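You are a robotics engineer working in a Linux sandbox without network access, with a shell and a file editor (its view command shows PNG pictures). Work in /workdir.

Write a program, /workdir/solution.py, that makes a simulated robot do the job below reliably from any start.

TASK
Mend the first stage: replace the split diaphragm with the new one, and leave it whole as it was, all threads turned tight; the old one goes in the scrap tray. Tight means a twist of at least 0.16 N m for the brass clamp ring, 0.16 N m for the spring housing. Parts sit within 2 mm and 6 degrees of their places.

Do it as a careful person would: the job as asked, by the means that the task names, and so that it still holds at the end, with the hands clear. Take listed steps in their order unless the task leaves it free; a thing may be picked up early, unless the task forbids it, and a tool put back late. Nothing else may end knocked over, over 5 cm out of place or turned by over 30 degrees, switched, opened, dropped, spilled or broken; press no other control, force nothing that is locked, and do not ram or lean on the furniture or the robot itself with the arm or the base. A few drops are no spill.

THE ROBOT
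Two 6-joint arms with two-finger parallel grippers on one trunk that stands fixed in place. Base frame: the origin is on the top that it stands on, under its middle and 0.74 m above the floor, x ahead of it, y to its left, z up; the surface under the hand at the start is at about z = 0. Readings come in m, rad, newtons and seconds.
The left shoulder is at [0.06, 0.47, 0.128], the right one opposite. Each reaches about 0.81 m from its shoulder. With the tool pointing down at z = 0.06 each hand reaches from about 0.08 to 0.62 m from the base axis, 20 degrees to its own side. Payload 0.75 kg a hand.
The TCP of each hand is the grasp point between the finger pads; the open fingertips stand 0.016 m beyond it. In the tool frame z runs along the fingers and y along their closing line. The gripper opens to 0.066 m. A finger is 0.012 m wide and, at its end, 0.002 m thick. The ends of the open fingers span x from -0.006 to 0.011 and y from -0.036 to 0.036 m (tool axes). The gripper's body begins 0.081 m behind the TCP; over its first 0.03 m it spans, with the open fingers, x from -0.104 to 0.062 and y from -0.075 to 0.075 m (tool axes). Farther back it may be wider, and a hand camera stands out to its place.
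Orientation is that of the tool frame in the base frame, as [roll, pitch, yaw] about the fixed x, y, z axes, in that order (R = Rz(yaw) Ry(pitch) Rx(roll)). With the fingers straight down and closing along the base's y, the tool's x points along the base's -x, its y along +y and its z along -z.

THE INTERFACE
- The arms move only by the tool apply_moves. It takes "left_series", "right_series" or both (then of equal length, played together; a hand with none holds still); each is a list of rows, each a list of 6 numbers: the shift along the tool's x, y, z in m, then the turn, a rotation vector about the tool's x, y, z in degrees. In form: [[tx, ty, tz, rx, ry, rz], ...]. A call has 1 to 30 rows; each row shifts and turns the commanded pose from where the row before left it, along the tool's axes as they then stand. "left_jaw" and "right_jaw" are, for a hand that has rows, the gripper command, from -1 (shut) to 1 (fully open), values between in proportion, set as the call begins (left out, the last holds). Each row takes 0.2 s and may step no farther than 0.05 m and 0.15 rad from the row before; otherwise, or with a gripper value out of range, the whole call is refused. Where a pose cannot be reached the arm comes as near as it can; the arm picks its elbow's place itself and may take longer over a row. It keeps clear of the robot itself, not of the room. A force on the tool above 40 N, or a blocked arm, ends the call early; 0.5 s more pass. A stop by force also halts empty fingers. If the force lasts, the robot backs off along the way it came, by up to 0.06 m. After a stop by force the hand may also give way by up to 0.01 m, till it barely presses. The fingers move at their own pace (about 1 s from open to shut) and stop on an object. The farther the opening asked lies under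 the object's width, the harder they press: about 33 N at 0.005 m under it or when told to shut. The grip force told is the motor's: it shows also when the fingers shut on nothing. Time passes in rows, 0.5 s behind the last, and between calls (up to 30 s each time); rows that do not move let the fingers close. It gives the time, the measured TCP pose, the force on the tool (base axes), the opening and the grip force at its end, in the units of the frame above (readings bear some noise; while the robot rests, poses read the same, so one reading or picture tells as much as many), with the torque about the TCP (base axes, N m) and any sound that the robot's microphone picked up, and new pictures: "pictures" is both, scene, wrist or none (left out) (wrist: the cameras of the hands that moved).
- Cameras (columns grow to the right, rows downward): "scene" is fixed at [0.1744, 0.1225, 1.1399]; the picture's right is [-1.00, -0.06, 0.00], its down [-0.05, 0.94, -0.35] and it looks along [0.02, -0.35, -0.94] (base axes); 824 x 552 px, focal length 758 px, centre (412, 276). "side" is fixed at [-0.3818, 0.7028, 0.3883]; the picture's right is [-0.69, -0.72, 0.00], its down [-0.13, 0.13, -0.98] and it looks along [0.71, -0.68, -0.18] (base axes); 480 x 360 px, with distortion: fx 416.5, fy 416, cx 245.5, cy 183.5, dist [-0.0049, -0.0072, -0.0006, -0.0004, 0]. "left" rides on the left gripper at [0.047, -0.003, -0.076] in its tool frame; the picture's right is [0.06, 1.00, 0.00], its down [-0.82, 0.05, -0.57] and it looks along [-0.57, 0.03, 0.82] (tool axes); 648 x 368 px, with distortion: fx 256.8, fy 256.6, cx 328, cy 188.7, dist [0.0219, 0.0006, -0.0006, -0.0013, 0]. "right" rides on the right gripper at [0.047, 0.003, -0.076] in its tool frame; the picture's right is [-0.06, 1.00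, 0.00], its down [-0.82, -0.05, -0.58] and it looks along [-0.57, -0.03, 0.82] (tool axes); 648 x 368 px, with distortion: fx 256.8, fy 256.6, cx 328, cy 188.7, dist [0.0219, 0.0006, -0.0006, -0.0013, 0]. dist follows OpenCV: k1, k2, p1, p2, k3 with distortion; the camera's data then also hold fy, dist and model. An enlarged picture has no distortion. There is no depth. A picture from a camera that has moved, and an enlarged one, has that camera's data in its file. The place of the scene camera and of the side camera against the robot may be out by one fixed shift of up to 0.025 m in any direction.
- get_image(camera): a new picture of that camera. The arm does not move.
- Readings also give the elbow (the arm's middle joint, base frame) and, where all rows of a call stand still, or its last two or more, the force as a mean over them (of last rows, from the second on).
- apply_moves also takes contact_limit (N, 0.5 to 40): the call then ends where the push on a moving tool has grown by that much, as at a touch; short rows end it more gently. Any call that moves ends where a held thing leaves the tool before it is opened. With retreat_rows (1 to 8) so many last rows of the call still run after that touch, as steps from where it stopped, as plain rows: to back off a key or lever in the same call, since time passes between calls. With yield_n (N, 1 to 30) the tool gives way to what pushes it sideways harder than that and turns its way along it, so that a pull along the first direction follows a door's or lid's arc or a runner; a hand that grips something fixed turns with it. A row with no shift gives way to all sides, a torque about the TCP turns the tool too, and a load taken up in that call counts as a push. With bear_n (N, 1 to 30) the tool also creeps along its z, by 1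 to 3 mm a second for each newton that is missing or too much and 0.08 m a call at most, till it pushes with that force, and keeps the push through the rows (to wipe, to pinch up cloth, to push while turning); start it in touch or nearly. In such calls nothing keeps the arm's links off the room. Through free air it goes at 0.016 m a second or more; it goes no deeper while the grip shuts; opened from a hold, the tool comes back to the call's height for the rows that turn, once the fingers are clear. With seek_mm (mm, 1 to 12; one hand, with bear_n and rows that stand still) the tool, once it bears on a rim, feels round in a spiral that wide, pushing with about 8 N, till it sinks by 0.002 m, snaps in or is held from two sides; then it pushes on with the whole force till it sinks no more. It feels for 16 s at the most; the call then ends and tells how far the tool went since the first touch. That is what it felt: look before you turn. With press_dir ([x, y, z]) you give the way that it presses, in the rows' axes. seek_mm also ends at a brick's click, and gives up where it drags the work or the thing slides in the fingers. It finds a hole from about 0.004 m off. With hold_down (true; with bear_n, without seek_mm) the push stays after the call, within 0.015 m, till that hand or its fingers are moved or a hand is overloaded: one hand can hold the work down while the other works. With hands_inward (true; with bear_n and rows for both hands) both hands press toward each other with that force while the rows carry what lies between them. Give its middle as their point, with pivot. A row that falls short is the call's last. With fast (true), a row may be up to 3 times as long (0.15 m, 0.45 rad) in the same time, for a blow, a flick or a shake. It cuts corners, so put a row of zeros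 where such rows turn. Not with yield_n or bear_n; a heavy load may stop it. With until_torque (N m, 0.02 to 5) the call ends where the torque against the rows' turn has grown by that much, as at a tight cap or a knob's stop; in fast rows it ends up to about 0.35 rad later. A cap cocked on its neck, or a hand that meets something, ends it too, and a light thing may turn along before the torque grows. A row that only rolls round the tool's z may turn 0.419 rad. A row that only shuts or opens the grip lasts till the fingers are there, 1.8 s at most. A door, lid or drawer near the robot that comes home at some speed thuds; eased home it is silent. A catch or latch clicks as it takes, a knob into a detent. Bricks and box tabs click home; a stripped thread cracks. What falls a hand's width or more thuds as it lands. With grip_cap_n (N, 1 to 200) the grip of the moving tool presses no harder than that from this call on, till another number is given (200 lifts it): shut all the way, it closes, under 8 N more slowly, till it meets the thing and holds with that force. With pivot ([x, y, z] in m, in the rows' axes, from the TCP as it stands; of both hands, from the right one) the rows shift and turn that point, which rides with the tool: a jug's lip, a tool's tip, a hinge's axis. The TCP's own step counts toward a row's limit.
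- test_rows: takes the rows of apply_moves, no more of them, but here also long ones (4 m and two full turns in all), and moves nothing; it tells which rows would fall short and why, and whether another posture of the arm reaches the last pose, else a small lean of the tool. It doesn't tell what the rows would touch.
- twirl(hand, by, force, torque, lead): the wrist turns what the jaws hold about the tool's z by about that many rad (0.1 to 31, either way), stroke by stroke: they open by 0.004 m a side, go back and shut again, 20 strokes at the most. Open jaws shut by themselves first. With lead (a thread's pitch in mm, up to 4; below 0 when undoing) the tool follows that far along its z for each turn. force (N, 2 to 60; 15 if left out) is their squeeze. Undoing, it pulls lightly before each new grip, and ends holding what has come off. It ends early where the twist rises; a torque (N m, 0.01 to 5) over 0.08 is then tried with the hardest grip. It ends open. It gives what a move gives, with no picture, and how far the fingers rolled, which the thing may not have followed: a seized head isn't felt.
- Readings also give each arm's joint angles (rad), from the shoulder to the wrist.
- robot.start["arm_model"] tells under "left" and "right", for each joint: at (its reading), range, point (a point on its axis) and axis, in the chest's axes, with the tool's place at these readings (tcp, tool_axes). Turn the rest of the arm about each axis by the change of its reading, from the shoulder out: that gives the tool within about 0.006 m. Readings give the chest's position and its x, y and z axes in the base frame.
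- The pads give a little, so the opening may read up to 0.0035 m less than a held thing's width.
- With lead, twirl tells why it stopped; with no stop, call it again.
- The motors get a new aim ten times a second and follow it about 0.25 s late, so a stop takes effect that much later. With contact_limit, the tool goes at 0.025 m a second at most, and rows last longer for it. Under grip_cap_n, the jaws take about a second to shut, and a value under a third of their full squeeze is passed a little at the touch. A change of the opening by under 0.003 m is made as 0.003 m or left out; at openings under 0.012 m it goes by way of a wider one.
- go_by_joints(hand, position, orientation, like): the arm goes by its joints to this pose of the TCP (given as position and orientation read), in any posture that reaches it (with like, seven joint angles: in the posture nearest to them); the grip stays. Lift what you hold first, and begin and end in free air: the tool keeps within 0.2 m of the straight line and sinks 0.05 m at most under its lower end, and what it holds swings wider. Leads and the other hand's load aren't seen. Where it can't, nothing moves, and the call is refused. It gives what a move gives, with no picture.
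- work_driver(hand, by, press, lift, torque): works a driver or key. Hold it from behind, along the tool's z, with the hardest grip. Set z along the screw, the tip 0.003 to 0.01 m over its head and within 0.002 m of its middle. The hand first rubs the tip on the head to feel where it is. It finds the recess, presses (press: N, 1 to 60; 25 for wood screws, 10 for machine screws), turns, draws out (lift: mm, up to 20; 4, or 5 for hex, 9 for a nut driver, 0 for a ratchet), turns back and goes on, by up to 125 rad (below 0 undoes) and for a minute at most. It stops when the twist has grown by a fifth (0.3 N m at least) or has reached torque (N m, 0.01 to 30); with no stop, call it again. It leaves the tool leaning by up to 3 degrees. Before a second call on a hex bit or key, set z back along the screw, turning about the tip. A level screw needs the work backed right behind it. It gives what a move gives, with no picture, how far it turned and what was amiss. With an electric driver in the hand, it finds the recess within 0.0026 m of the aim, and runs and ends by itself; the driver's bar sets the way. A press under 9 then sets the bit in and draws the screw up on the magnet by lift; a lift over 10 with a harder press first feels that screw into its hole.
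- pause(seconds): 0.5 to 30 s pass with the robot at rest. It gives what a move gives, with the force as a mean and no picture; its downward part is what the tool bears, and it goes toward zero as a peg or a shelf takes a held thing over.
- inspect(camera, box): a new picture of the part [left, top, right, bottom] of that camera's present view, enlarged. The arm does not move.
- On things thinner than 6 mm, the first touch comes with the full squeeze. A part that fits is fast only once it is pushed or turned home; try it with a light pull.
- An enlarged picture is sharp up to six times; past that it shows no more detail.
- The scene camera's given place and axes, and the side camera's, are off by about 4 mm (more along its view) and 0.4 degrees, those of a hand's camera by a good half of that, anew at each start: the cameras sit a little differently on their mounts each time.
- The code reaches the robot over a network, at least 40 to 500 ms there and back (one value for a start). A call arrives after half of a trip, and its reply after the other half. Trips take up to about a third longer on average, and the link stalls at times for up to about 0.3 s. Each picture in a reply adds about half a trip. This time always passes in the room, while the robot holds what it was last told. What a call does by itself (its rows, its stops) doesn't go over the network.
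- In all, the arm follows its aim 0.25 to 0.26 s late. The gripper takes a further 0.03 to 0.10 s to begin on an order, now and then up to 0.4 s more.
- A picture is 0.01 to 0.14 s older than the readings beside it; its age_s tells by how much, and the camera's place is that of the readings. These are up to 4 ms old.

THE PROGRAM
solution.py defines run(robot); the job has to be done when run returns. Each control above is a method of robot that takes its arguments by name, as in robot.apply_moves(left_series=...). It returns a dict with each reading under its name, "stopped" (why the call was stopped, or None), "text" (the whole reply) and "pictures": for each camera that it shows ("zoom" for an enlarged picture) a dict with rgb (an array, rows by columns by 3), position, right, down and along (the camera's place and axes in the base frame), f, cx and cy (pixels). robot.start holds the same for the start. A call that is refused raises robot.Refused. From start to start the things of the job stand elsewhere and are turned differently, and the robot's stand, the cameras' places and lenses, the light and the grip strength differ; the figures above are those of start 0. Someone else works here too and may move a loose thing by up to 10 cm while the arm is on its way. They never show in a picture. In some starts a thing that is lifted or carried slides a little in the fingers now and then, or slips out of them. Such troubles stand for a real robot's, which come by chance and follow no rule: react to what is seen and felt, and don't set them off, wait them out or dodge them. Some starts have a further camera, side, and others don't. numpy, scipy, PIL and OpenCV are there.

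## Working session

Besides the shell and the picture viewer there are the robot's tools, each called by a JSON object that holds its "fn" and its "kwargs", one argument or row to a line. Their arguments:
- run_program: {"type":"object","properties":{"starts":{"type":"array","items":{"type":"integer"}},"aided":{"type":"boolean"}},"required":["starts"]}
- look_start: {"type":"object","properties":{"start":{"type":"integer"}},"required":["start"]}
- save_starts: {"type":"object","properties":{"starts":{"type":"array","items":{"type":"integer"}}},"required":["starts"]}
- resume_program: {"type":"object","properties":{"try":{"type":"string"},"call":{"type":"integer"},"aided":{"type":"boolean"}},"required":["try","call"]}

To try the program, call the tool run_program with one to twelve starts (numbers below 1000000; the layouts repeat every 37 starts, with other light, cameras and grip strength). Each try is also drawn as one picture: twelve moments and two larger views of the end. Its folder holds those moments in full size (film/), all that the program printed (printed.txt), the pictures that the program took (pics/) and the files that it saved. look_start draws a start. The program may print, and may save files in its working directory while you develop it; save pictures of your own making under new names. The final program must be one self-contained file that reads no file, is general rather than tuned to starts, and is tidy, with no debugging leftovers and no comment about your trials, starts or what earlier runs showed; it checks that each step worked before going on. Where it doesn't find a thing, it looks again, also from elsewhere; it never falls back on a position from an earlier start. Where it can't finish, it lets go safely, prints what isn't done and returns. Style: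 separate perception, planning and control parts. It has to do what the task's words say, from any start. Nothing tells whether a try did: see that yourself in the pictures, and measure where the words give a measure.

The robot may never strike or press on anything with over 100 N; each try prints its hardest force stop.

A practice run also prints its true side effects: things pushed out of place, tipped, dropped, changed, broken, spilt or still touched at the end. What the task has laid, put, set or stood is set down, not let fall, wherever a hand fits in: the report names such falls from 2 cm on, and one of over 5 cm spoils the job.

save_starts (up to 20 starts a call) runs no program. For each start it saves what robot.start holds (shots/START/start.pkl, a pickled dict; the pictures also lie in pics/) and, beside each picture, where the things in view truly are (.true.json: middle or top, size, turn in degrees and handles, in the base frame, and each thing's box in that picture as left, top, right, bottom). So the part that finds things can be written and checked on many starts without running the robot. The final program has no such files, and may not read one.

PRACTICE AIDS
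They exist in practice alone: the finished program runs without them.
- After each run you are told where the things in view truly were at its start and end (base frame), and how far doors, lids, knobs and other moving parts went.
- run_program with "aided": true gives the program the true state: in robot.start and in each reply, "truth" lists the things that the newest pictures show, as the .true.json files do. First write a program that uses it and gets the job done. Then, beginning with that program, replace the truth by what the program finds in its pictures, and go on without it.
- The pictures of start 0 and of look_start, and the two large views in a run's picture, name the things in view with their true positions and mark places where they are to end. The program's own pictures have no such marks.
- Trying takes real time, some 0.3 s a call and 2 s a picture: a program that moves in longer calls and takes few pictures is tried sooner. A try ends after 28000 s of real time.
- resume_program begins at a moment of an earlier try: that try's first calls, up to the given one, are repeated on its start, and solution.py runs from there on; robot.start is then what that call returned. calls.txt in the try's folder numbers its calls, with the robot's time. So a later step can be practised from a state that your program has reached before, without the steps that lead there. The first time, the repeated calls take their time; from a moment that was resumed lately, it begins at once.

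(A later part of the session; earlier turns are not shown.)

```bash
cd /workdir && sed -n 520,1100p solution.py
```

```text
                  [(0, 8.7, 0, 7.3), (0, 5, 7.5, 16.3)])
SPRING_SHAPE = Shape([(10.07, 35.2), (9.05, 36.2), (10.05, 27.7)],
                     [(0, 9.9, 27.8, 35), (0, 9.3, 0, 27.8)])
HOUSING_SHAPE = Shape([(3.9, 71.3), (12.85, 71.3), (15.1, 69.2)],
                      [(0, 24, 0, 24), (0, 20, 24, 45), (0, 14.8, 45, 69)])
LYING_SHAPE = Shape([(24, -64), (21.7, -64.5), (15.1, 4.7)],  # the housing from the middle of its neck
                    [(0, 23.7, -64.2, -30), (0, 19, -30, -17), (0, 14.8, -17, 4.5)])


class EdgeMap:
    """How sharply a view's colours change, and which way."""

    def __init__(self, view, blur):
        down, right = np.gradient(cv2.GaussianBlur(view.rgb, (0, 0), blur) * 2.5 * blur, axis=(0, 1))
        self.tensor = np.stack([right * right, right * down, down * down], -1).mean(axis=2).astype(np.float32)

    def response(self, pixels, normals):
        """From 0 up: how clearly an edge with these normals runs through these pixels."""
        flat = pixels.reshape(-1, pixels.shape[-2], 2).astype(np.float32)
        values = np.concatenate([cv2.remap(self.tensor, flat[first:first + 30000], None, cv2.INTER_LINEAR)
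                                 for first in range(0, len(flat), 30000)])
        xx, xy, yy = np.moveaxis(values.reshape(pixels.shape[:-1] + (3,)), -1, 0)
        across = xx * normals[..., 0] ** 2 + 2 * xy * normals[..., 0] * normals[..., 1] + yy * normals[..., 1] ** 2
        return np.log(np.maximum((across + 9.0) / (3 * np.abs(xx + yy - across) + 9.0), 1.0))


def circle_normals(pixels):
    along = np.roll(pixels, -1, -2) - np.roll(pixels, 1, -2)
    return along[..., ::-1] * [1.0, -1.0] / (np.linalg.norm(along, axis=-1, keepdims=True) + 1e-9)


@dataclass
class Sighting:
    place: np.ndarray
    tilt: np.ndarray
    share: float         # of the expected edges that were seen


def in_sight(view, shape, place, others, tilt):
    """Which of the shape's points are to be seen; others are the (shape, place) that may hide them."""
    eye = place + (view.position - place) @ tilted(tilt)
    visible = view.sees(shape.placed(place, tilt)) & ~shape.hides(place, shape.placed(place), eye)
    for other, where in others:
        visible &= ~other.hides(where, shape.placed(place, tilt), view.position)
    return visible


def search_shape(view, shape, place, shifts, blur, others=(), tilt=LEVEL, every=1):
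    """Scores of the shape at each shift from a place; blur is a length at that place."""
    visible = in_sight(view, shape, place, others, tilt)[:, ::every]
    edges = EdgeMap(view, max(0.8, blur * view.focal[0] / norm(view.position - place)))
    scores = []
    for some in np.array_split(shifts, len(shifts) // 2000 + 1):
        pixels = view.project(some[:, None, None] + shape.placed(place, tilt)[:, ::every])
        scores.append((np.minimum(edges.response(pixels, circle_normals(pixels)), 3.5) * visible).sum(axis=(1, 2)))
    return np.concatenate(scores) / max(visible.sum(), 30)


def lattice(reach, step, ray=UP, depths=(0.0,)):
    """A level square grid of shifts, repeated at some depths along a ray."""
    across = np.arange(-reach, reach + step / 2, step)
    return np.array([[x, y, 0.0] + depth * ray for x in across for y in across for depth in depths])


def spot_standing(view, shape, places):
    """The few among these places at which a part of this shape most clearly seems to stand."""
    places = places[view.sees(places)]
    tiles = np.unique(np.floor(places / 0.04), axis=0, return_inverse=True)[1].ravel()
    scores = np.zeros(len(places))
    for tile in np.unique(tiles):
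        some = places[tiles == tile]
        middle = some.mean(axis=0)
        scores[tiles == tile] = search_shape(view, shape, middle, some - middle, 1.0 * MM, every=2)
    return peaks(places, scores, 0.5, 15 * MM)


def fit_shape(view, shape, guess, reach=6 * MM, doubt=0.7 * MM, sway=0.01, others=(), tilt=LEVEL):
    """Find a part near a guess, whose height is known to within doubt and its tilt to within sway."""
    ray = view.position - shape.placed(guess)[0].mean(axis=0)
    ray, place = ray / ray[2], guess
    for span, step, depths in ((reach, 0.5 * MM, (0.0,) if doubt < MM else np.linspace(-2, 2, 5) * doubt),
                               (0.6 * MM, 0.15 * MM, np.linspace(-1, 1, 5) * doubt)):
        shifts = lattice(span, step, ray, depths)
        scores = search_shape(view, shape, place, shifts, 0.6 * step, others, tilt)
        place = place + shifts[(scores - 0.03 * ((place[2] + shifts[:, 2] - guess[2]) / doubt) ** 2).argmax()]
    edges, pose = EdgeMap(view, 1.1), np.r_[place, tilt]
    prior, spread = np.r_[guess[2], tilt], np.array([doubt, sway, sway])
    for span in (4.0, 2.5, 1.5):
        pixels = view.project(shape.placed(pose[:3], pose[3:]))
        normals, steps = circle_normals(pixels), np.arange(-span - 1, span + 1.1, 0.2)
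        profile = edges.response(pixels + steps[:, None, None, None] * normals, normals)
        profile = gaussian_filter1d(profile, 3, axis=0)
        best, visible = profile.argmax(axis=0), in_sight(view, shape, pose[:3], others, pose[3:])
        good = visible & (profile.max(axis=0) > 0.7) & (np.abs(steps[best]) <= span)
        found, weight = pixels + steps[best][..., None] * normals, 2.0 * np.sqrt(16 / max(good.sum(), 16))

        def costs(values):
            gaps = np.sum((view.project(shape.placed(values[:3], values[3:])) - found) * normals, axis=-1)
            return np.r_[weight * soften(gaps[good], 0.4 * span), (values[2:] - prior) / spread]

        pose = least_squares(costs, pose, x_scale=[MM, MM, MM, 0.05, 0.05], max_nfev=15).x
    return Sighting(pose[:3], pose[3:], good.sum() / max(visible.sum(), 40))


def fit_best(view, shape, guesses, **doubts):
    """The first clear fit from these guesses (place, tilt), or else the best of them."""
    fits = []
    for place, tilt in guesses:
        fits.append(fit_shape(view, shape, place, tilt=tilt, **doubts))
        if fits[-1].share > 0.65:
            break
    return max(fits, key=lambda fit: fit.share)


# =============================================================================
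# Planning
# =============================================================================

@dataclass(frozen=True)
class Part:
    """A part of the first stage.  Heights are those of its underside over the table."""
    name: str
    shape: Shape
    radius: float
    height: float
    seat: float          # where it sits when all is put together
    entry: float         # where, coming down, it begins to go into or over what is below
    below: float         # the top of what is below it
    width: float         # between the fingers
    hold: float          # fingertips over its underside
    thread: float = 0.0  # how far it goes down on its thread
    squeeze: float = 200.0  # N, at the most

    @property
    def tips(self):
        """Where its axis passes the fingertips, in the tool frame: on the roll axis if it is to be turned."""
        return np.array([0.9 * MM if self.thread else 3.9 * MM, 0.0, FINGERTIP])

    @property
    def full_turn(self):
        """The angle between loose and tight."""
        return self.thread / LEAD

    def outline(self, place, margin=5 * MM):
        return np.vstack([place + ring_points(self.radius + margin, z, 12)[0] for z in (0, self.height)])


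def part_in_mm(name, shape, *lengths):
    return Part(name, shape, *(length * MM for length in lengths))


LEAD = 1.5 * MM / (2 * np.pi)  # of both threads, per radian
OLD_DIAPHRAGM = part_in_mm("split diaphragm", DIAPHRAGM_SHAPE, 13, 13, 85, 90, 90, 8, 7.7)
NEW_DIAPHRAGM = replace(OLD_DIAPHRAGM, name="new diaphragm")
THRUST_RING = part_in_mm("thrust ring", THRUST_RING_SHAPE, 12.5, 8, 88, 90, 98, 25, 4.4)
CLAMP_RING = part_in_mm("clamp ring", CLAMP_RING_SHAPE, 19, 18, 82, 94, 98, 38, 3.0, 4.5)
PAD = part_in_mm("spring pad", PAD_SHAPE, 8.5, 18, 94, 100, 100, 10, 10.5)
SPRING = part_in_mm("spring with its guide", SPRING_SHAPE, 10, 36, 102, 112, 112, 18, 4.0)
HOUSING = part_in_mm("spring housing", HOUSING_SHAPE, 24, 71.3, 72.4, 100, 138, 48, 14.0, 6.0)
# On its side the housing is reckoned from its neck, and held so lightly that it swings upright.
LYING_HOUSING = replace(HOUSING, shape=LYING_SHAPE, radius=62 * MM, height=40 * MM, width=31 * MM, hold=-6 * MM,
                        thread=0.0, squeeze=3.5)
UPPER_PARTS = [THRUST_RING, CLAMP_RING, PAD, SPRING, HOUSING]
PARKING_ORDER = [SPRING, THRUST_RING, PAD, CLAMP_RING, HOUSING]

# The hand as boxes, each from a height over the fingertips up: height, tool x from, to, half y.
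HAND = np.array([(0, -12, 16, 40), (20, -16, 22, 55), (45, -25, 30, 70),
                 (65, -30, 70, 78), (93, -107, 70, 78)]) * MM
FITTINGS = 70 * MM, 75 * MM                   # how far out and up those on the body reach
BEYOND = 0.14                                 # from the holder to the tall things that stand behind it
BESIDE = 0.09                                 # from the holder to the white board on its right
LEANS = (0.0, 0.25, -0.25, 0.45, -0.45, 0.7, -0.7)
LOOKOUT = np.array([0.27, -0.10, 0.26])       # the left end of the line from which the hand looks down on the table
LOOKOUT_RANGE = (0.14, -0.62), (0.38, 0.06)   # what it can aim at from there


@dataclass
class Obstacle:
    place: np.ndarray
    radius: float
    height: float


def hand_clearance(place, yaw, tip_height, obstacles):
    """The least level distance between the hand over this place and the obstacles."""
    least, axes = 1.0, pointing_down(yaw)
    for obstacle in obstacles:
        x, y, _ = axes.T @ at_height(obstacle.place[:2] - place[:2], 0.0)
        for start, back, front, half in HAND:
            if tip_height + start < obstacle.height + 2 * MM:
                least = min(least, np.hypot(max(back - x, x - front, 0), max(abs(y) - half, 0)) - obstacle.radius)
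    return least


def hand_points(width):
    """Points all over the hand's underside, from between its fingertips, when these are round something."""
    tips = [(x, side * (width / 2 + y), 0.0) for x in (-6 * MM, 6 * MM) for y in (0.0, 12 * MM) for side in (-1, 1)]
    return np.array(tips + [(x, y, 6 * MM - start) for start, back, front, half in HAND[1:]
                            for x in np.linspace(back, front, 14) for y in np.linspace(-half, half, 14)])


def lookouts(near):
    """Poses of the tool (place, lean) for looking round a place, each with the point that it looks at.

    They take in ever farther parts of the table, and then all of them once more from aside.
    """
    aims = np.unique(np.clip(near[:2] + lattice(2.0, 1.0)[:, :2] * [0.11, 0.17], *LOOKOUT_RANGE), axis=0)
    for aside, (x, y) in itertools.product((0.0, 0.12), sorted(aims, key=lambda aim: norm(aim - near[:2]))):
        place = np.minimum(LOOKOUT, [1.0, y, 1.0])
        place[1] += np.copysign(aside, np.mean(LOOKOUT_RANGE, axis=0)[1] - y)
        yield place, ((LOOKOUT[0] + 0.03 - x) / 0.3, 0.0), np.array([x, y, 0.0])


def askew_poses(axis):
    """How the housing may hang (place, tilt) when one side of its rim has caught on the clamp ring."""
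    return [(at_height(axis, HOUSING.entry - 21 * MM * np.sin(slant)), slant * about_z(heading)[:2, 0])
            for slant, count in ((0.42, 14), (0.2, 7), (0.0, 1)) for heading in np.arange(count) * 2 * np.pi / count]


def within(points, frame, half):
    """Which points lie over a level rectangle; frame is its (x, y, yaw)."""
    local = (points[..., :2] - frame[:2]) @ about_z(frame[2])[:2, :2]
    return np.all(np.abs(local) < half, axis=-1)


class Bench:
    """What is known of the things on the table, and where that leaves room."""

    def __init__(self, shoulder):
        self.shoulder = shoulder[:2]
        self.holder = self.tray = None               # (x, y, yaw)
        self.off_centre = np.zeros(2)                # the body's axis from the middle of the holder's plate
        self.stack = [OLD_DIAPHRAGM] + UPPER_PARTS   # what is on the body, from the bottom up
        self.undone = 0.0                            # how far the uppermost part is turned from tight
        self.places = {}                             # where the other parts were last
        self.spots = {}                              # where they are to stand when off the body

    @property
    def axis(self):
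        return self.holder[:2] + self.off_centre

    @property
    def top(self):
        return max([OLD_DIAPHRAGM.below] + [self.height_of(part) + part.height for part in self.stack])

    def take_from_stack(self, part):
        self.stack.remove(part)
        self.undone = 0.0

    def height_of(self, part):
        """Of the underside of a part on the body."""
        return part.seat + (np.clip(LEAD * self.undone, 0.0, part.thread) if part is self.stack[-1] else 0.0)

    def holder_outline(self):
        corners = np.array([[1, 1, 0], [1, -1, 0], [-1, 1, 0], [-1, -1, 0]]) * np.r_[PLATE_HALF + 4 * MM, 0]
        return in_base(self.holder, np.vstack([corners + PLATE_TOP * UP, ring_points(0.02, self.top, 8)[0]]))

    def ground(self, points, obstacles=(), margin=0.0):
        """The height of what is under each of these points, or within a margin of that."""
        heights = np.zeros(len(points))
        heights[within(points, self.tray, TRAY_HALF + margin)] = TRAY_RIM
        heights[within(points, self.tray, TRAY_HALF - 6 * MM - margin)] = TRAY_FLOOR
        heights[within(points, self.holder, PLATE_HALF + margin)] = PLATE_TOP
        heights[points[:, 0] > self.holder[0] + BEYOND - margin] = 0.2
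        for thing in obstacles:
            near = np.linalg.norm(points[:, :2] - thing.place[:2], axis=1) < thing.radius + margin
            heights[near] = np.maximum(heights[near], thing.height)
        return heights

    def standing_places(self, part, middle, reach):
        """A fine grid of the places round a point at which a lost part could stand."""
        points = at_height(middle, 0.0) + lattice(reach, 2 * MM)
        points[:, 2] = self.ground(points, self.obstacles(part), part.radius / 2)
        return points[np.isin(points[:, 2], (0.0, TRAY_FLOOR, PLATE_TOP))]

    def obstacles(self, *but):
        """What stands up from the table: the first stage, the robot itself and all loose parts but these."""
        return ([Obstacle(self.holder, 26 * MM, self.top), Obstacle(self.shoulder, 0.105, 0.12),
                 Obstacle(np.zeros(2), 0.09, 0.4)]
                + [Obstacle(place, part.radius, place[2] + part.height)
                   for part, place in self.places.items() if part not in but])

    def usual_yaw(self, place):
        """The hand's turn at a place.

        The fingers close across the arm, the way in which it moves most exactly, except
        where the hand's body would then reach out to what stands beyond the holder.
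        """
        if place[0] > self.holder[0] - 0.035 and abs(place[1] - self.holder[1]) > 0.1:
            return np.copysign(np.pi / 2, place[1] - self.holder[1])
        away = place[:2] - self.shoulder
        return float(np.arctan2(away[1], away[0]))

    def holds_for(self, part, form, place, tilt, without=None):
        """The ways (yaw, lean) in which the hand has room to take a part in the form that it has, the best first.

        The fingers have to close square to the part's axis.  If that lies, the hand had
        best lean toward its top, so that coming upright helps to raise the part.  One of
        the other parts may be left out of the reckoning.
        """
        usual = self.usual_yaw(place)
        if form is part:
            holds = [(yaw, (lean, 0.0)) for yaw in usual + np.linspace(-2.4, 2.4, 17) for lean in LEANS]
        else:
            yaws = np.arctan2(-tilt[0], tilt[1]) + np.pi * np.array([-1, 0, 1])
            holds = [(yaw, lean) for yaw in yaws[abs(yaws) < np.pi] for lean in itertools.product(LEANS, LEANS)]
        to_top = tilted(tilt)[:2, 2]
        holds.sort(key=lambda hold: 20 * norm(pointing_down(*hold)[:2, 2] + 0.25 * to_top) + abs(hold[0] - usual))
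        hand, standing, free = hand_points(form.width), self.obstacles(part, without), []
        for margin, obstacles in ((3 * MM, standing + [Obstacle(self.holder, *FITTINGS)]), (-4 * MM, standing)):
            for hold in holds:
                points = place + form.hold * UP + hand @ pointing_down(*hold).T
                if hold not in free and np.all(points[:, 2] > self.ground(points, obstacles, margin) - 1.5 * MM):
                    free.append(hold)
        return free

    def parking_spots(self, part, away_from=None):
        """Spots where a part can stand and be taken again: first those nearest the holder, or farthest from a place.

        The other parts' spots have to stay within the hand's reach too.
        """
        taken = {other: spot for other, spot in self.spots.items() if other is not part}
        obstacles = [Obstacle(spot, other.radius, other.height) for other, spot in taken.items()]
        obstacles += [Obstacle(self.holder, *FITTINGS), Obstacle(self.holder, norm(PLATE_HALF), PLATE_TOP),
                      Obstacle(self.tray, 66 * MM, TRAY_RIM)] + self.obstacles(part)
        grid = [np.array([x, y, 0.0]) for x in np.arange(0.12, 0.33, 0.01) for y in np.arange(-0.28, 0.06, 0.01)]
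        grid.sort(key=lambda spot: norm(spot[:2] - self.holder[:2]) if away_from is None else -norm(spot - away_from))
        for margin, spot in itertools.product((10 * MM, 3 * MM), grid):
            itself = [Obstacle(spot, part.radius, part.height)]
            if (all(norm(spot[:2] - thing.place[:2]) > part.radius + thing.radius + margin for thing in obstacles)
                    and hand_clearance(spot, self.usual_yaw(spot), part.hold - 3 * MM, obstacles) > margin
                    and all(hand_clearance(place, self.usual_yaw(place), other.hold - 3 * MM, itself) > margin
                            for other, place in taken.items())):
                yield spot


# =============================================================================
# Control
# =============================================================================

ROLL_LIMIT = 2.88                         # of the wrist, either way
BLOCKED = 15.0                            # N beyond the joints' friction
EXACT = (0.35 * MM, 0.35 * MM, 1.0 * MM)  # leeways along the tool's axes
LOOSELY = (2 * MM, 2 * MM, 1 * MM)


def row_between(pose, goal):
    """The row of apply_moves that leads from one pose (place, axes) to another."""
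    shift, twist = pose[1].T @ (goal[0] - pose[0]), turn_vector(pose[1].T @ goal[1])
    return [float(v) for v in np.r_[shift, np.degrees(twist)]]


class Arm:
    """Moves the true tool to wanted poses, in spite of the joints' offsets and friction.

    A joint follows its command only once that lies a certain play ahead of it, so each
    command is the wanted reading plus the joint's sag plus its play on the side to which
    it has to go.  The sag is learnt anew from every move through free air.
    """

    PLAY = np.array([2.5, 15.0, 8.5, 2.5, 5.5, 4.0]) * 1e-3
    LATTICE = np.array(list(itertools.product(np.linspace(-1, 1, 17), repeat=3)))

    def __init__(self, robot):
        self.robot = robot
        self.chain = Chain(robot.start)
        self.rig = Rig(self.chain, robot.start)
        self._note(robot.start)
        self.command = self.joints.copy()
        self.sag = np.zeros(6)
        self.side = np.zeros(6)
        self.lean = UPRIGHT
        self.drag = 5.0     # the upward force that friction alone gives on the way down
        self.gripped = 0.0  # the opening at which the fingers took hold of something

    # ---- readings ----

    def _call(self, control, **arguments):
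        try:
            return getattr(self.robot, control)(**arguments)
        except self.robot.Refused as refusal:
            raise Trouble(f"the robot refused a call: {refusal}") from refusal

    def _note(self, reading):
        self.reading = reading
        angles = np.array(reading["right_joint angles"], float)[Chain.MOVING]
        tcp, axes = read_pose(reading)
        halfway = turn(turn_vector(self.chain.forward(angles)[1] @ axes.T) / 2) @ axes
        self.joints = self.chain.inverse(tcp, halfway, angles)

    @property
    def opening(self):
        return self.reading["right_gripper_width"]

    @property
    def push(self):
        """The upward force on the tool, with the joints' friction in it."""
        return self.reading["right_contact_force"][2]

    @property
    def twist(self):
        """The torque with which the tool turns clockwise, with the wrist's friction in it."""
        return self.reading["right_torque"][2]

    @property
    def roll_angle(self):
        return self.joints[5]

    @property
    def axes(self):
        return self.rig.tool(self.joints)[1]

    def where(self, point=(0.0, 0.0, 0.0)):
        """The place of a point that rides with the tool."""
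        tcp, axes = self.rig.tool(self.joints)
        return tcp + axes @ point

    @property
    def tilt(self):
        """The tool's turn out of the upright, about the base's x and y."""
        return turn_vector(self.axes @ pointing_down(self.yaw).T)[:2]

    def in_tool(self, place):
        return self.axes.T @ (place - self.where())

    @property
    def yaw(self):
        closing, rough = self.axes[:, 1], self.joints[0] - self.joints[5]
        return rough + (np.arctan2(-closing[0], closing[1]) - rough + np.pi) % (2 * np.pi) - np.pi

    # ---- pictures ----

    def look(self, points=None):
        """A picture of the hand camera; given points, enlarged so that it just shows them."""
        if points is None:
            picture = self._call("get_image", camera="right")["pictures"]["right"]
        else:
            picture = self._call("inspect", camera="right", box=self._box(points))["pictures"]["zoom"]
        view = View(picture, self.rig, self.joints, self.opening + (3 * MM if self.gripped else 0.0))
        self.joints = view.joints
        return view

    def _box(self, points):
        whole = self.rig.whole_view
        whole.joints = self.joints
        whole.place()
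        size = np.array(whole.rgb.shape[1::-1], float)
        pixels = np.clip(whole.project(points), 0, size)
        low, high = pixels.min(axis=0), pixels.max(axis=0)
        half = size / 2 * np.clip(((high - low + 16) / size).max(), 1 / 6, 0.98)
        middle = np.clip((low + high) / 2, half, size - half)
        return [float(v) for v in np.r_[middle - half, middle + half]]

    # ---- commands ----

    def _apply(self, rows, command, **options):
        """One call of the robot, whose rows lead to this command; returns why it was stopped, or None."""
        self._note(self._call("apply_moves", right_series=rows, **options))
        stopped = self.reading["stopped"] or ("out of reach" if "out of reach" in self.reading["text"] else None)
        self.command = self.joints.copy() if stopped else command
        if stopped:
            self._note(self._call("apply_moves", right_series=[[0.0] * 6]))
        if self.opening < self.gripped - 4 * MM:
            self.gripped = 0.0
            raise Trouble("it slipped out of the fingers")
        return stopped

    def _rows(self, last, command):
        """The rows that lead from one joint command to another, each with the command that it reaches."""
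        if norm(command[:5] - last[:5]) < 1e-9:
            return [([0.0] * 5 + [float(np.degrees(command[5] - last[5]))], command)]
        row = row_between(self.chain.forward(last), self.chain.forward(command))
        if norm(row[:3]) < 0.048 and norm(row[3:]) < 8.0:
            return [(row, command)]
        return self._rows(last, (last + command) / 2) + self._rows((last + command) / 2, command)

    def _send(self, commands, opening=None, **options):
        """Play joint commands as rows."""
        if opening is not None:
            options["right_jaw"] = float(np.clip(2 * opening / FULL_OPENING - 1, -1, 1))
            self.gripped = 0.0
        rows, reached = zip(*sum(map(self._rows, [self.command] + commands, commands), []))
        for first in range(0, len(rows), 30):
            stopped = self._apply(list(rows[first:first + 30]), reached[first:first + 30][-1], **options)
            if stopped:
                raise Trouble(f"the arm stopped: {stopped}")

    def _learn(self, before, pushed):
        """After a free move: a joint that was pushed along trails by just its play."""
        lag = self.command - self.joints - self.sag
        moved = pushed & ((self.joints - before) * self.side > 0.0015)
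        self.sag += lag - np.where(moved, self.side * self.PLAY, np.clip(lag, -self.PLAY, self.PLAY))
        self.drag += np.clip(self.push - self.drag, -0.1, 1.0)

    def _follow(self, path, free=True, rest=1, **options):
        """Take the joints through these readings."""
        commands, command, held, pushed = [], self.command.copy(), self.joints.copy(), np.zeros(6, bool)
        before = held
        for wanted in path:
            step = wanted - held
            goes = np.abs(step) > np.where(np.sign(step) == self.side, 1e-6, 0.1 * self.PLAY)
            before = np.where(goes & (np.sign(step) != self.side), held, before)
            self.side = np.where(goes, np.sign(step), self.side)
            held = np.where(goes, wanted, held)
            command = np.where(goes, wanted + self.sag + self.side * self.PLAY, command)
            commands.append(command)
            pushed |= goes
        self._send(commands + [command] * rest, **options)
        if free:
            self._learn(before, pushed)

    def travel(self, places, yaw=None, lean=None, point=(0.0, 0.0, 0.0), pace=0.04, **options):
        """Take a point of the tool along straight lines through the places.

        For a large turn the wrist rolls first, unless that would tip what the leaning hand holds.
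        """
        yaw = self.yaw if yaw is None else yaw
        self.lean = self.lean if lean is None else lean
        path, joints = [], self.joints
        if abs(yaw - self.yaw) > 0.5 and (self.lean == UPRIGHT or not self.gripped):
            goal = np.clip(joints[5] + self.yaw - yaw, -ROLL_LIMIT, ROLL_LIMIT)
            count = int(abs(goal - joints[5]) / 0.38) + 1
            path = [np.r_[joints[:5], roll] for roll in np.linspace(joints[5], goal, count + 1)[1:]]
            joints = path[-1]
        place, axes = self.rig.tool(joints)
        place, last_axes = place + axes @ point, pointing_down(yaw, self.lean)
        for goal in np.atleast_2d(places):
            twist = turn_vector(last_axes @ axes.T)
            count = int(max(norm(goal - place) / pace, norm(twist) / 0.09)) + 1
            shares = np.cumsum([0.5] + [1.0] * (count - 1) + [0.5]) / count if count > 1 else [1.0]
            for share in shares:
                between = turn(share * twist) @ axes
                joints = self.rig.joints_for(place + share * (goal - place) - between @ point, between, joints)
                path.append(joints)
            place, axes = goal, last_axes
        self._follow(path, **options)

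    def step(self, place, point, leeway=EXACT, free=True, **options):
        """A short, exact move: the plain shift that, by the joints' play, ends nearest.

        The leeway tells, along each of the tool's axes, how large a miss is all right.
        """
        scale = np.zeros((5, 6))
        scale[:3, :3], scale[3:, 3:5] = self.axes.T / np.array(leeway)[:, None], np.eye(2) / 0.025
        effect = scale @ self.chain.jacobian(self.joints + self.rig.offsets, point)
        glide = np.linalg.inv(self.chain.jacobian(self.command))[:, :3]
        lag = np.clip(self.command - self.joints - self.sag, -self.PLAY, self.PLAY)
        shift = straight = place - self.where(point)
        wanted = scale @ np.r_[straight, turn_vector(pointing_down(self.yaw, self.lean) @ self.axes.T)]
        reversal = (0.25 * self.PLAY * np.linalg.norm(effect, axis=0)) ** 2
        for size in (8 * MM, 2.5 * MM, 0.6 * MM):
            shifts = shift + size * self.LATTICE
            ahead = lag + shifts @ glide.T
            moves = ahead - np.clip(ahead, -self.PLAY, self.PLAY)
            costs = (np.sum((moves @ effect.T - wanted) ** 2, axis=1) + (moves * self.side < 0) @ reversal
                     + np.sum((shifts - straight) ** 2, axis=1) / (10 * MM) ** 2)
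            shift, move = shifts[costs.argmin()], moves[costs.argmin()]
        before = self.joints
        self.side = np.where(move != 0, np.sign(move), self.side)
        self.shift(shift, **options)
        if free:
            if self.push > self.drag + BLOCKED:
                raise Trouble("something is in the hand's way")
            self._learn(before, move != 0)

    def shift(self, shift, **options):
        """Shift the command as it is, without turning it."""
        position, axes = self.chain.forward(self.command)
        count = int(norm(shift) / (3 * MM)) + 1
        commands = [self.chain.inverse(position + shift * (k + 1) / count, axes, self.command) for k in range(count)]
        self._send(commands + commands[-1:], **options)

    def is_at(self, place, point, leeway):
        return bool(np.all(np.abs(self.in_tool(place) - point) < leeway))

    def approach(self, place, point, leeway=EXACT, **options):
        """Come down on a place in ever shorter steps; tells whether it got within the leeway."""
        for height in (10 * MM, 5 * MM, 2 * MM):
            if self.where(point)[2] - place[2] > height + 2 * MM:
                self.step(place + height * UP, point, **options)
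        for _ in range(4):
```

```bash
cd /workdir && sed -n 1100,1450p solution.py
```

```text
        for _ in range(4):
            if self.is_at(place, point, leeway):
                return True
            self.step(place, point, leeway, **options)
        return self.is_at(place, point, leeway)

    def press(self, place, point, leeway=EXACT, firmly=False):
        """Go down along the upright through a place until the tool bears on something.

        Returns False if it has passed the place's height without that.
        """
        stalls, stride = 0, 2 * MM
        for _ in range(50):
            before = self.where(point)[2]
            if before < place[2]:
                return False
            self.step(at_height(place, before - stride), point, leeway, free=False)
            sunk, push = (before - self.where(point)[2]) / stride, self.push - self.drag
            stalls = stalls + 1 if sunk < 0.25 and push > -3 else 0
            if push > (14 if firmly else 9 if sunk > 0.6 else 3.5) or stalls == 3:
                return True
        raise Trouble("the hand does not come down")

    def ease_over(self, place, point):
        """Bring a point of the tool over a place, easing off what it bears on."""
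        for _ in range(4):
            goal = at_height(place, self.where(point)[2] + 0.6 * MM)
            if self.is_at(goal, point, np.array([0.5, 0.5, 1.0]) * MM):
                return
            self.step(goal, point, free=False)

    def lift(self, height, pace=0.015, **options):
        """Straight up, with the tool turned as it is."""
        tcp, axes = self.rig.tool(self.joints)
        count = int(abs(height) / pace) + 1
        path = [self.rig.joints_for(tcp + height * (k + 1) / count * UP, axes, self.joints) for k in range(count)]
        self._follow(path, **options)

    def roll(self, angle, rise=0.0, pace=0.38, **options):
        """Turn the tool about its own axis, and let it rise meanwhile; tells whether it was stopped."""
        count = int(abs(angle) / pace) + 1
        row = [0.0, 0.0, float(-rise / count), 0.0, 0.0, float(np.degrees(angle / count))]
        position, axes = self.chain.forward(self.command)
        command = self.chain.inverse(position - rise * axes[:, 2], axes, self.command)
        command[5] += angle
        return bool(self._apply([row] * count, command, **options))

    def relax(self, rows=1, **options):
        """Put the command amid each joint's play, so that the tool presses on nothing."""
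        self._send([self.joints + self.sag] * rows, **options)

    def can_reach(self, tips, yaw, lean=UPRIGHT, margin=0.0):
        """Ask the robot whether the fingertips can come down on a place, also if it is a margin nearer the trunk."""
        poses, joints, axes = [self.chain.forward(self.command)], self.joints, pointing_down(yaw, lean)
        try:
            for nearer, height in ((margin, 0.18), (margin, 0.12), (margin, 0.06), (margin, 0.0), (0.0, 0.0)):
                joints = self.rig.joints_for(tips - FINGERTIP * axes[:, 2] + [-nearer, 0.0, height], axes, joints)
                poses.append(self.chain.forward(joints))
            rows = [row_between(first, second) for first, second in zip(poses, poses[1:])]
            return "fall short" not in self._call("test_rows", right_series=rows)["text"]
        except Trouble:
            return False

    def set_jaws(self, opening, **options):
        self._send([self.command], opening=opening, **options)

    def shut(self, width):
        """Close the fingers on something of about this width."""
        for _ in range(2):
            if self.reading["right_grasp_force"] < 10:
                self.set_jaws(0.0)
        if abs(self.opening - width) > 3 * MM:
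            raise Trouble("the fingers did not close on it as they should")
        self.gripped = self.opening


# =============================================================================
# The job
# =============================================================================

TRIES = 6                       # for each step
SURE = 0.45                     # share of a part's edges that have to be seen
HEIGHT_DOUBT = 6.5 * MM         # how far the table may be from where it is reckoned
TWIST = 0.35                    # N m beyond the wrist's friction: the thread is then at its stop
WRIST_STIFFNESS = 10.0          # N m / rad
SETBACKS = Trouble, ValueError  # the latter comes from a fit that has nothing to go by
TCP = np.zeros(3)


class Job:
    """The steps of the repair, each of which checks its own outcome and can be tried anew."""

    def __init__(self, robot):
        self.arm = Arm(robot)
        self.bench = Bench(self.arm.chain.points[0])
        self.held = self.point = None   # the part in the hand, and its underside's middle in the tool frame

    # ---- looking for things ----

    def look_round(self, near, reach=None):
        """Pictures of the table round a place, each with the point that it is aimed at."""
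        for place, lean, aim in lookouts(near):
            self.go_over(place, TCP, 0.0, lean=lean)
            yield self.arm.look(aim + lattice(reach, reach) * [0.6, 1.0, 1.0] if reach else None), aim

    def survey(self):
        """Find the holder and the tray, learn the arm's errors on the way and choose where to park the parts."""
        arm, bench, rig = self.arm, self.bench, self.arm.rig
        rig.errors = np.zeros(13)
        for view, aim in self.look_round(np.r_[bench.shoulder + [0.19, 0.14], 0.0]):
            rig.balance(view)
            bench.holder = spot_plate(view, aim, 0.2)
            if bench.holder is not None:
                break
        else:
            raise Trouble("the first stage is not to be seen")
        bench.holder, _ = calibrate(rig, bench.holder, [view], spans=(0.08, 0.05, 0.03, 0.015))
        views = [arm.look(bench.holder_outline())]
        bench.holder, share = calibrate(rig, bench.holder, views)
        for yaw, back, height in ((-1.7, 0.10, 0.2), (1.7, 0.04, 0.2), (0.0, 0.025, 0.175)):
            if share < 0.35:
                raise Trouble("the pictures of the holder do not agree")
            arm.travel(at_height(bench.holder, height) - back * about_z(yaw)[:, 0], yaw, UPRIGHT)
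            views.append(arm.look(bench.holder_outline()))
            bench.holder, share = calibrate(rig, bench.holder, views, spans=(0.06, 0.03, 0.015, 0.008))
        arm.travel([at_height(bench.holder[:2] + [-0.03, 0.05], 0.185), [0.21, bench.holder[1] + 0.2, 0.17]],
                   0.0, (0.3, 0.0))
        fingers = arm.look(arm.where() + np.array([[10, -40, 16], [-4, 40, 16]]) * MM @ arm.axes.T)
        bench.holder, share = calibrate(rig, bench.holder, views, fingers, spans=(0.03, 0.015, 0.008))
        if share < 0.7:
            raise Trouble("the pictures of the holder do not agree")
        self.find_tray()
        for order in (PARKING_ORDER, PARKING_ORDER[::-1]):
            bench.spots = {OLD_DIAPHRAGM: bench.spots[OLD_DIAPHRAGM]}
            if all(self.choose_spot(part) for part in order):
                return
        raise Trouble("there is no room to put the parts down")

    def find_tray(self):
        """Find the tray and a spot in it, a little short of its middle so that the hand keeps off what is behind."""
        bench = self.bench
        for view, aim in self.look_round(bench.holder + [0.0, 0.2, 0.0] if bench.tray is None else bench.tray):
            tray = spot_tray(view, aim, 0.15)
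            if tray is not None:
                bench.tray = tray
                bench.spots[OLD_DIAPHRAGM] = at_height(tray, TRAY_FLOOR) - [0.01, 0.0, 0.0]
                return
        raise Trouble("the scrap tray is not to be seen")

    def check_holder(self):
        """Make sure of the holder's place from over it; if it has gone, find it before starting anew."""
        bench = self.bench
        if self.follow(self.arm.look(bench.holder_outline()), bench.holder):
            return
        if self.held:
            self.park()
        for view, aim in self.look_round(bench.holder):
            guess = spot_plate(view, aim, 0.15)
            if guess is not None and self.follow(view, guess):
                break
        raise Trouble("the holder was not to be seen where it had been")

    def follow(self, view, guess):
        """Take the holder's place from a view that bears it out; little is needed to see that it has not moved."""
        holder, count = follow_holder(view, guess)
        if count >= 25:
            self.bench.holder = holder
        return count >= (12 if norm(holder[:2] - self.bench.holder[:2]) < 1 * MM else 25)

    def search(self, part):
        """How a loose part seems to be, as (form, place, tilt), beginning with where it was last."""
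        bench = self.bench
        last = bench.places.get(part)
        if last is not None:
            yield part, last, LEVEL
            with suppress(Trouble):
                self.find_tray()
        for view, aim in self.look_round(bench.holder - [0.0, 0.17, 0.0] if last is None else last, 0.13):
            if part is NEW_DIAPHRAGM:
                places = [spot_blue_disc(view, at_height(aim, z), 0.15) for z in (BOARD_TOP, 0.0)]
            else:
                places = spot_standing(view, part.shape, bench.standing_places(part, aim, 0.13))
            lying = self.sight_lying_housing(view, aim) if part is HOUSING else []
            standing = [self.sight(part, place) for place in places if place is not None]
            yield from ((LYING_HOUSING, found.place, found.tilt) for found in lying)
            yield from ((part, found.place, LEVEL) for found in standing if found)

    def choose_spot(self, part, away_from=None):
        """Settle where a part is to be put down; tells whether there is such a spot."""
        bench = self.bench
        for spot in bench.parking_spots(part, away_from):
            if self.arm.can_reach(spot + part.hold * UP, bench.usual_yaw(spot), margin=8 * MM):
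                bench.spots[part] = spot
                return True
        return False

    def spot_for(self, part):
        if part not in self.bench.spots:
            self.find_tray()
        if part not in self.bench.spots and not self.choose_spot(part):
            raise Trouble("there is no room to put it down")
        return self.bench.spots[part]

    # ---- measuring from close by ----

    def sight(self, part, place, **doubts):
        """The part as it is seen near a place, or None."""
        found = fit_shape(self.arm.look(part.outline(place)), part.shape, place, **doubts)
        return found if found.share > SURE else None

    def sight_lying_housing(self, view, aim):
        """Look closely at each patch in a view that could be the housing on its side."""
        fits = [fit_best(self.arm.look(LYING_HOUSING.outline(guesses[0][0])), LYING_SHAPE, guesses,
                         reach=10 * MM, doubt=0.9 * MM, sway=0.05)
                for guesses in spot_lying_housing(view, aim, 0.15)
                if guesses[0][0][1] > self.bench.holder[1] - BESIDE]
        return [found for found in fits if found.share > 0.8 * SURE]

    def sight_on_body(self, part, **doubts):
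        """The uppermost part on the body as it is seen, where it should be or stuck a little higher, or None."""
        bench = self.bench
        self.check_holder()
        others = [(BODY_SHAPE, at_height(bench.axis, 0.0))]
        others += [(other.shape, at_height(bench.axis, other.seat)) for other in bench.stack[:-1]]
        place = at_height(bench.axis, bench.height_of(part))
        return (self.sight(part, place, others=others, **doubts)
                or self.sight(part, place + 5 * MM * UP, others=others, doubt=2.5 * MM, sway=0.15))

    def sight_in_hand(self):
        """See how the part hangs in the fingers; returns the hand's lean that would set it upright."""
        arm, part = self.arm, self.held
        place, closing = arm.where(self.point), arm.axes[:2, 1]
        guesses = [(place + higher * UP, arm.tilt + slant * closing)
                   for higher in (1.5 * MM, -6 * MM) for slant in (0.0, -0.14, 0.14)]
        found = fit_best(arm.look(part.outline(place)), part.shape, guesses, doubt=2.5 * MM, sway=0.06)
        if found.share < SURE:
            self.put_away()
            raise Trouble("it was not to be made out between the fingers")
        self.point = arm.in_tool(found.place)
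        slant = (found.tilt - arm.tilt) @ closing
        return (-slant, 0.0) if abs(slant) > 0.035 else UPRIGHT

    def locate(self, part):
        """Bring the open hand over a part, wherever that is, and return its form and its exact place."""
        bench = self.bench
        if part in bench.stack:
            self.hover(part, at_height(bench.axis, bench.top - part.height + 3 * MM), bench.usual_yaw(bench.axis))
            found = self.sight_on_body(part)
            if found:
                height = bench.height_of(part)
                return part, found.place if found.place[2] > height + 1.5 * MM else at_height(found.place, height)
            if part is HOUSING:
                self.straighten_housing()
            bench.take_from_stack(part)
            bench.places[part] = at_height(bench.axis, 0.0)
        for form, place, tilt in self.search(part):
            hold = self.first_in_reach(form, place, bench.holds_for(part, form, place, tilt))
            if hold:
                self.hover(form, place, *hold)
                found = self.sight(form, place, reach=8 * MM, tilt=tilt, sway=0.01 if form is part else 0.06)
                if found:
                    bench.places[part] = found.place
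                    return form, found.place
            elif place is not bench.places.get(part):
                self.make_room(part, form, place, tilt)
        raise Trouble("it is nowhere to be found within reach")

    def first_in_reach(self, form, place, holds):
        return next((hold for hold in holds if self.arm.can_reach(place + form.hold * UP, *hold)), None)

    def make_room(self, part, form, place, tilt):
        """If another part keeps the hand from this one, stand that as far off as may be."""
        bench = self.bench
        in_vain = bench.holds_for(part, form, place, tilt)
        for other in [other for other in UPPER_PARTS if other is not part and other in bench.places]:
            gained = [hold for hold in bench.holds_for(part, form, place, tilt, other) if hold not in in_vain]
            if self.first_in_reach(form, place, gained):
                bench.places[part], stands = place, bench.places[other]
                if self.first_in_reach(other, stands, bench.holds_for(other, other, stands, LEVEL)):
                    self.choose_spot(other, away_from=place)
                    self.take_off(other)
                    raise Trouble(f"the {other.name} first had to be stood out of the way")

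    # ---- handling ----

    def go_over(self, place, point, yaw, **options):
        """Carry a point of the tool high over everything, then down to the place."""
        arm = self.arm
        high = (self.bench.top if self.held else HOUSING_TOP) + 20 * MM + max(FINGERTIP - point[2], 0.0)
        now = arm.where(point)
        if norm(now[:2] - place[:2]) < 0.03 and abs(yaw - arm.yaw) < 0.3:
            return arm.travel(place, yaw, point=point, **options)
        if now[2] < high - 5 * MM:
            arm.travel(at_height(now, high), point=point, rest=0)
        arm.travel([at_height(place, max(high, place[2])), place], yaw, point=point, **options)

    def hover(self, part, place, yaw, lean=UPRIGHT):
        """Open fingers just over a part."""
        self.go_over(place + (part.height + 12 * MM) * UP, part.tips, yaw, lean=lean,
                     opening=FULL_OPENING, grip_cap_n=part.squeeze)

    def grip(self, part, place, again=False, up=UP):
        """Close the fingers on a part whose axis is up; again tells that they are round it already."""
        arm, goal = self.arm, place + part.hold * up
        fixed = part in self.bench.stack and not again
        leeway = np.array([0.7 * MM if part.thread else 1.2 * MM, 0.7 * MM if fixed else 1.2 * MM,
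                           max(1.5 * MM if again else 1.0 * MM, part.hold / 6)])
        for attempt in range(3):
            if attempt or not again:
                arm.travel(goal + 8 * MM * up, point=part.tips, pace=0.02, opening=part.width + 14 * MM)
            if arm.approach(goal, part.tips, leeway):
                break
        else:
            raise Trouble("the hand does not come to rest where it should")
        point = arm.in_tool(place) * [1.0, 0.0, 1.0]
        if part.thread:
            arm.relax(opening=0.0)
        arm.shut(part.width)
        self.held, self.point = part, point

    def let_go(self):
        """Leave the part where it is, and the open fingers over it."""
        arm, part = self.arm, self.held
        arm.relax()
        arm.set_jaws(part.width + 14 * MM)
        self.held = None
        arm.lift(part.height - part.hold + 12 * MM)
        arm.set_jaws(FULL_OPENING)

    def pick(self, part):
        """Take a part from the body or the table.  One that can only be had at a slant is first stood elsewhere."""
        arm, bench = self.arm, self.bench
        form, place = self.locate(part)
        self.grip(form, place)
        self.held, on_body = part, part in bench.stack
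        if on_body and part.thread:
            self.unscrew()
        if on_body:
            bench.take_from_stack(part)
        bench.places.pop(part, None)
        start = arm.where(self.point)
        arm.lift(12 * MM, pace=0.004)
        if on_body:
            arm.travel(at_height(start, part.below + 15 * MM), point=self.point, pace=0.015)
        elif form is part and arm.lean == UPRIGHT:
            bench.spots.setdefault(part, place)
        else:
            if form is part:
                self.park_at_a_slant()
            else:
                self.swing_upright(form)
```

```bash
cd /workdir && sed -n 1450,1750p solution.py
```

```text
                self.swing_upright(form)
                self.put_away()
            raise Trouble("it first had to be stood where the upright hand can take it")

    def swing_upright(self, form):
        """Raise a lying part by its neck until it hangs, then hold it fast."""
        self.arm.lift(self.held.height - 22 * MM, pace=0.005)
        self.arm.set_jaws(0.0, grip_cap_n=self.held.squeeze)
        self.arm.shut(form.width)

    def straighten_housing(self):
        """If the housing hangs askew on the parts under it, take it with a hand that leans likewise.

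        It is then brought upright and lowered to its thread, which stands the spring inside it upright too.
        """
        arm, bench, part = self.arm, self.bench, HOUSING
        self.hover(part, at_height(bench.axis, part.below), bench.usual_yaw(bench.axis))
        view = arm.look(at_height(bench.axis, part.entry + part.height) + lattice(0.05, 0.05))
        found = fit_best(view, part.shape, askew_poses(bench.axis), reach=9 * MM, doubt=3 * MM, sway=0.1)
        if found.share < SURE:
            return
        up = tilted(found.tilt)[:, 2]
        arm.travel(found.place + (part.height + 12 * MM) * up, lean=lean_along(up, arm.yaw), point=part.tips)
        self.grip(part, found.place, up=up)
        arm.travel(found.place + 2 * MM * up, point=self.point)
        arm.travel(at_height(bench.axis, part.entry + 4 * MM), lean=UPRIGHT, point=self.point, pace=0.002)
        bench.undone = part.full_turn
        self.sink(bench.axis)
        self.let_go()
        raise Trouble("it hung askew on the body and first had to be set straight")

    def set_down(self, place):
        """Lower the held part until it stands, let go and see that it has stayed."""
        arm, bench, part = self.arm, self.bench, self.held
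        self.go_over(place + 25 * MM * UP, self.point, bench.usual_yaw(place), lean=UPRIGHT)
        arm.travel(place + HEIGHT_DOUBT * UP, lean=self.sight_in_hand(), point=self.point, pace=0.01)
        touches = arm.press(at_height(arm.where(self.point), place[2] - HEIGHT_DOUBT), self.point, LOOSELY)
        if not touches or arm.where(self.point)[2] > place[2] + HEIGHT_DOUBT:
            bench.spots.pop(part, None)
            raise Trouble("it does not come to stand where it was to")
        bench.places[part] = arm.where(self.point)
        self.let_go()
        if not self.sight(part, bench.places[part]):
            raise Trouble("it has not stayed where it was put")

    def park(self):
        self.set_down(self.spot_for(self.held))

    def park_at_a_slant(self):
        """Where there is room for it, the hand keeps the lean with which it took the part, so that this stays level."""
        arm, bench, part = self.arm, self.bench, self.held
        self.rise()
        spot = self.spot_for(part)
        holds = [hold for hold in bench.holds_for(part, part, spot, LEVEL) if hold[1] == arm.lean]
        hold = self.first_in_reach(part, spot, sorted(holds, key=lambda hold: abs(hold[0] - arm.yaw)))
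        if not hold:
            return self.put_away()
        self.go_over(spot + HEIGHT_DOUBT * UP, self.point, hold[0])
        arm.press(spot - HEIGHT_DOUBT * UP, self.point, LOOSELY)
        bench.places[part] = spot
        self.let_go()

    # ---- the threads ----

    def turn_part(self, angle, **options):
        """Turn the held part along its thread; tells whether the twist has stopped it."""
        before = self.arm.roll_angle
        stopped = self.arm.roll(angle, -LEAD * angle, **options)
        self.bench.undone -= self.arm.roll_angle - before
        return stopped

    def regrip(self, roll_angle):
        """Let go of the threaded part, turn the wrist back and take the part anew."""
        arm, part = self.arm, self.held
        place = at_height(arm.where(self.point), self.bench.height_of(part))
        arm.relax(opening=part.width + 12 * MM)
        self.held = None
        arm.roll(roll_angle - arm.roll_angle)
        if norm(arm.tilt) > 0.018:
            arm.travel([place + (part.hold + over) * UP for over in (7 * MM, 4 * MM)], lean=UPRIGHT, point=part.tips)
        found = self.sight(part, place, reach=3 * MM) or self.sight(part, place, doubt=2 * MM)
        if not found:
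            raise Trouble("it is not to be seen on its thread")
        self.grip(part, found.place, again=True)

    def comes_off(self):
        """Try the held part with a light pull."""
        arm = self.arm
        before = arm.where(self.point)[2]
        arm.lift(3 * MM, free=False, rest=2)
        if arm.where(self.point)[2] - before > 2.4 * MM:
            return True
        arm.lift(before - arm.where(self.point)[2], free=False)
        return False

    def unscrew(self):
        """Turn the held part stroke by stroke until it comes off.  A tight one is first broken loose slowly."""
        bench, part = self.bench, self.held
        if bench.undone >= part.full_turn and self.comes_off():
            return
        if bench.undone < 1.0:
            self.turn_part(-0.3, pace=0.06)
        for _ in range(9):
            self.turn_part(-ROLL_LIMIT - self.arm.roll_angle, until_torque=0.3)
            if bench.undone > part.full_turn + 0.3 and self.comes_off():
                return
            self.regrip(ROLL_LIMIT)
        raise Trouble("it does not come off its thread")

    def screw(self):
        """Run the part down its thread under a light push, more slowly near the end, and tighten it."""
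        arm, bench = self.arm, self.bench
        bench.undone, idle = self.held.full_turn, []
        for _ in range(24):
            if arm.roll_angle > ROLL_LIMIT - 0.1:
                self.regrip(-ROLL_LIMIT)
                arm.lift(-1 * MM, free=False, rest=0)
            pace = 0.2 if bench.undone > 8.0 else 0.1
            stopped = self.turn_part(min(ROLL_LIMIT - arm.roll_angle, 29 * pace), pace=pace, until_torque=0.15)
            friction = np.median(idle) if idle else 0.1
            if (stopped or arm.twist > friction + 0.12) and self.tighten(friction):
                if bench.undone > 3.0:
                    raise Trouble("it sticks on its thread")
                bench.undone = 0.0
                print(f"The {self.held.name} is tight, at a twist of {arm.twist - friction:.2f} N m.")
                return
            if bench.undone < -10.0:
                break
            idle += [] if stopped else [arm.twist]
        bench.undone = self.held.full_turn
        raise Trouble("it does not get tight")

    def tighten(self, friction):
        """Turn on in small steps up to the thread's stop; returns False if the twist does not keep up."""
        arm, twist = self.arm, 0.0
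        for count in range(30):
            if arm.roll_angle > ROLL_LIMIT:
                self.regrip(0.0)
            self.turn_part((TWIST + 0.2 - np.clip(twist, 0.0, TWIST)) / WRIST_STIFFNESS)
            twist = arm.twist - friction
            if twist > TWIST or (count > 4 and twist < 0.05):
                break
        return twist > TWIST

    # ---- putting a part in ----

    def lower_in(self):
        """Lower the held part into its place.  If it catches, raise it, aim anew and try a little aside."""
        arm, bench, part = self.arm, self.bench, self.held
        yaw = bench.usual_yaw(bench.axis)
        for inward in (0.3 * MM, 1.0 * MM, -0.6 * MM):
            self.go_over(at_height(bench.axis, part.below + 20 * MM), self.point, yaw, lean=UPRIGHT)
            self.check_holder()
            lean = self.sight_in_hand()
            if part.thread and (lean != UPRIGHT or abs(self.point[0] - part.tips[0]) > 2 * MM):
                self.park()
                raise Trouble("it does not hang true enough in the fingers for its thread")
            aim = bench.axis + inward * arm.axes[:2, 0]
            if lean != UPRIGHT or part.below > part.entry + 10 * MM:
                arm.travel([at_height(aim, part.below + 15 * MM), at_height(aim, part.entry + 15 * MM)],
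                           lean=lean, point=self.point, pace=0.02)
            if self.sink(aim):
                return
            arm.lift(part.below + 5 * MM - arm.where(self.point)[2], pace=0.006)
        raise Trouble("it does not go down to its seat")

    def sink(self, aim):
        """Press the held part down over a point, at last firmly; tells whether it has got to its seat or thread."""
        arm, part = self.arm, self.held
        arm.approach(at_height(aim, part.entry + 3 * MM), self.point, np.array([0.45, 0.45, 2.5]) * MM)
        for firmly in (False, False, True):
            arm.press(at_height(aim, part.seat - 3 * MM), self.point, firmly=firmly)
            if arm.where(self.point)[2] < part.seat + part.thread + 1.5 * MM:
                return True
            arm.ease_over(aim, self.point)
        return False

    def seated(self, part):
        """How far a part that sits level on its seat is off the body's axis."""
        found = self.sight_on_body(part, doubt=1.5 * MM, sway=0.05)
        if not found or abs(found.place[2] - part.seat) > 1.6 * MM or norm(found.tilt) > 0.07:
            raise Trouble("it does not sit as it should")
        return found.place[:2] - self.bench.axis

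    # ---- the steps ----

    def fetch(self, part):
        """Get a part into the hand, which may still hold it, or another one, from the last attempt."""
        if self.held not in (None, part):
            self.park()
        if not self.held:
            self.pick(part)

    def take_off(self, part):
        self.fetch(part)
        self.park()

    def scrap(self, part):
        bench = self.bench
        self.fetch(part)
        self.find_tray()
        self.park()
        self.find_tray()
        if not within(bench.places[part], bench.tray, TRAY_HALF - part.radius):
            raise Trouble("it is not in the tray")

    def put_on(self, part):
        bench = self.bench
        self.fetch(part)
        self.lower_in()
        bench.stack.append(part)
        if part.thread:
            self.screw()
        else:
            self.arm.ease_over(bench.axis, self.point)
        self.let_go()
        offset = self.seated(part)
        for _ in range(2):
            if not part.thread and norm(offset) > 1.1 * MM:
                self.grip(part, at_height(bench.axis + offset, part.seat))
                self.arm.ease_over(bench.axis, self.point)
                self.let_go()
                offset = self.seated(part)
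        if norm(offset) > 1.9 * MM:
            raise Trouble("it sits off the middle")
        bench.spots.pop(part, None)

    def steps(self):
        """What is to be done, in its order: (words, action)."""
        return ([("find the first stage and the scrap tray", self.survey)]
                + [(f"take off the {part.name}", partial(self.take_off, part)) for part in UPPER_PARTS[::-1]]
                + [("put the split diaphragm in the scrap tray", partial(self.scrap, OLD_DIAPHRAGM))]
                + [(f"fit the {part.name}", partial(self.put_on, part)) for part in [NEW_DIAPHRAGM] + UPPER_PARTS])

    # ---- when something goes wrong ----

    def attempt(self, words, action):
        """Do one step, trying anew from wherever a trouble has left things; tells whether it worked."""
        for _ in range(TRIES):
            try:
                action()
                return True
            except SETBACKS as trouble:
                print(f"Trying to {words}: {trouble}.")
                with suppress(*SETBACKS):
                    self.recover()
        return False

    def recover(self):
        """Free the hand and raise it.  It keeps hold of a part that it carries."""
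        arm, bench, part = self.arm, self.bench, self.held
        loose = part and part not in bench.stack
        if loose and not arm.gripped and arm.opening > 3 * MM:
            with suppress(Trouble):
                self.put_away()
        if loose and arm.opening < 3 * MM:
            if norm(arm.where()[:2] - bench.axis) < 20 * MM:
                bench.stack.append(part)
                bench.undone = part.full_turn
            else:
                bench.places[part] = at_height(arm.where(self.point), 0.0)
            self.held = None
        if self.held in bench.stack or not self.held:
            self.held = None
            arm.relax(opening=arm.opening + 14 * MM)
        self.rise()

    def rise(self, over=0.05):
        arm = self.arm
        arm.relax()
        arm.lift(max(self.bench.top + over - arm.where()[2], 0.0))

    def put_away(self):
        """Feel the way down to a free spot with a part that may hang anyhow, and leave it there."""
        arm, bench, part = self.arm, self.bench, self.held
        self.rise()
        spot, longest = self.spot_for(part), part.tips + part.height * UP
        arm.travel([at_height(spot, bench.top + 20 * MM), spot + 10 * MM * UP], bench.usual_yaw(spot), UPRIGHT, longest)
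        arm.press(spot + 2 * MM * UP, part.tips, LOOSELY)
        bench.places[part] = spot
        self.let_go()

    def withdraw(self):
        """End with the hand empty and clear of everything."""
        if self.held:
            self.put_away()
        self.rise(0.11)


def run(robot):
    job = Job(robot)
    steps = job.steps()
    while steps and job.attempt(*steps[0]):
        steps.pop(0)
    job.attempt("draw the hand back", job.withdraw)
    print("Not done: " + "; ".join(words for words, _ in steps) + "." if steps else "The first stage is mended.")
```

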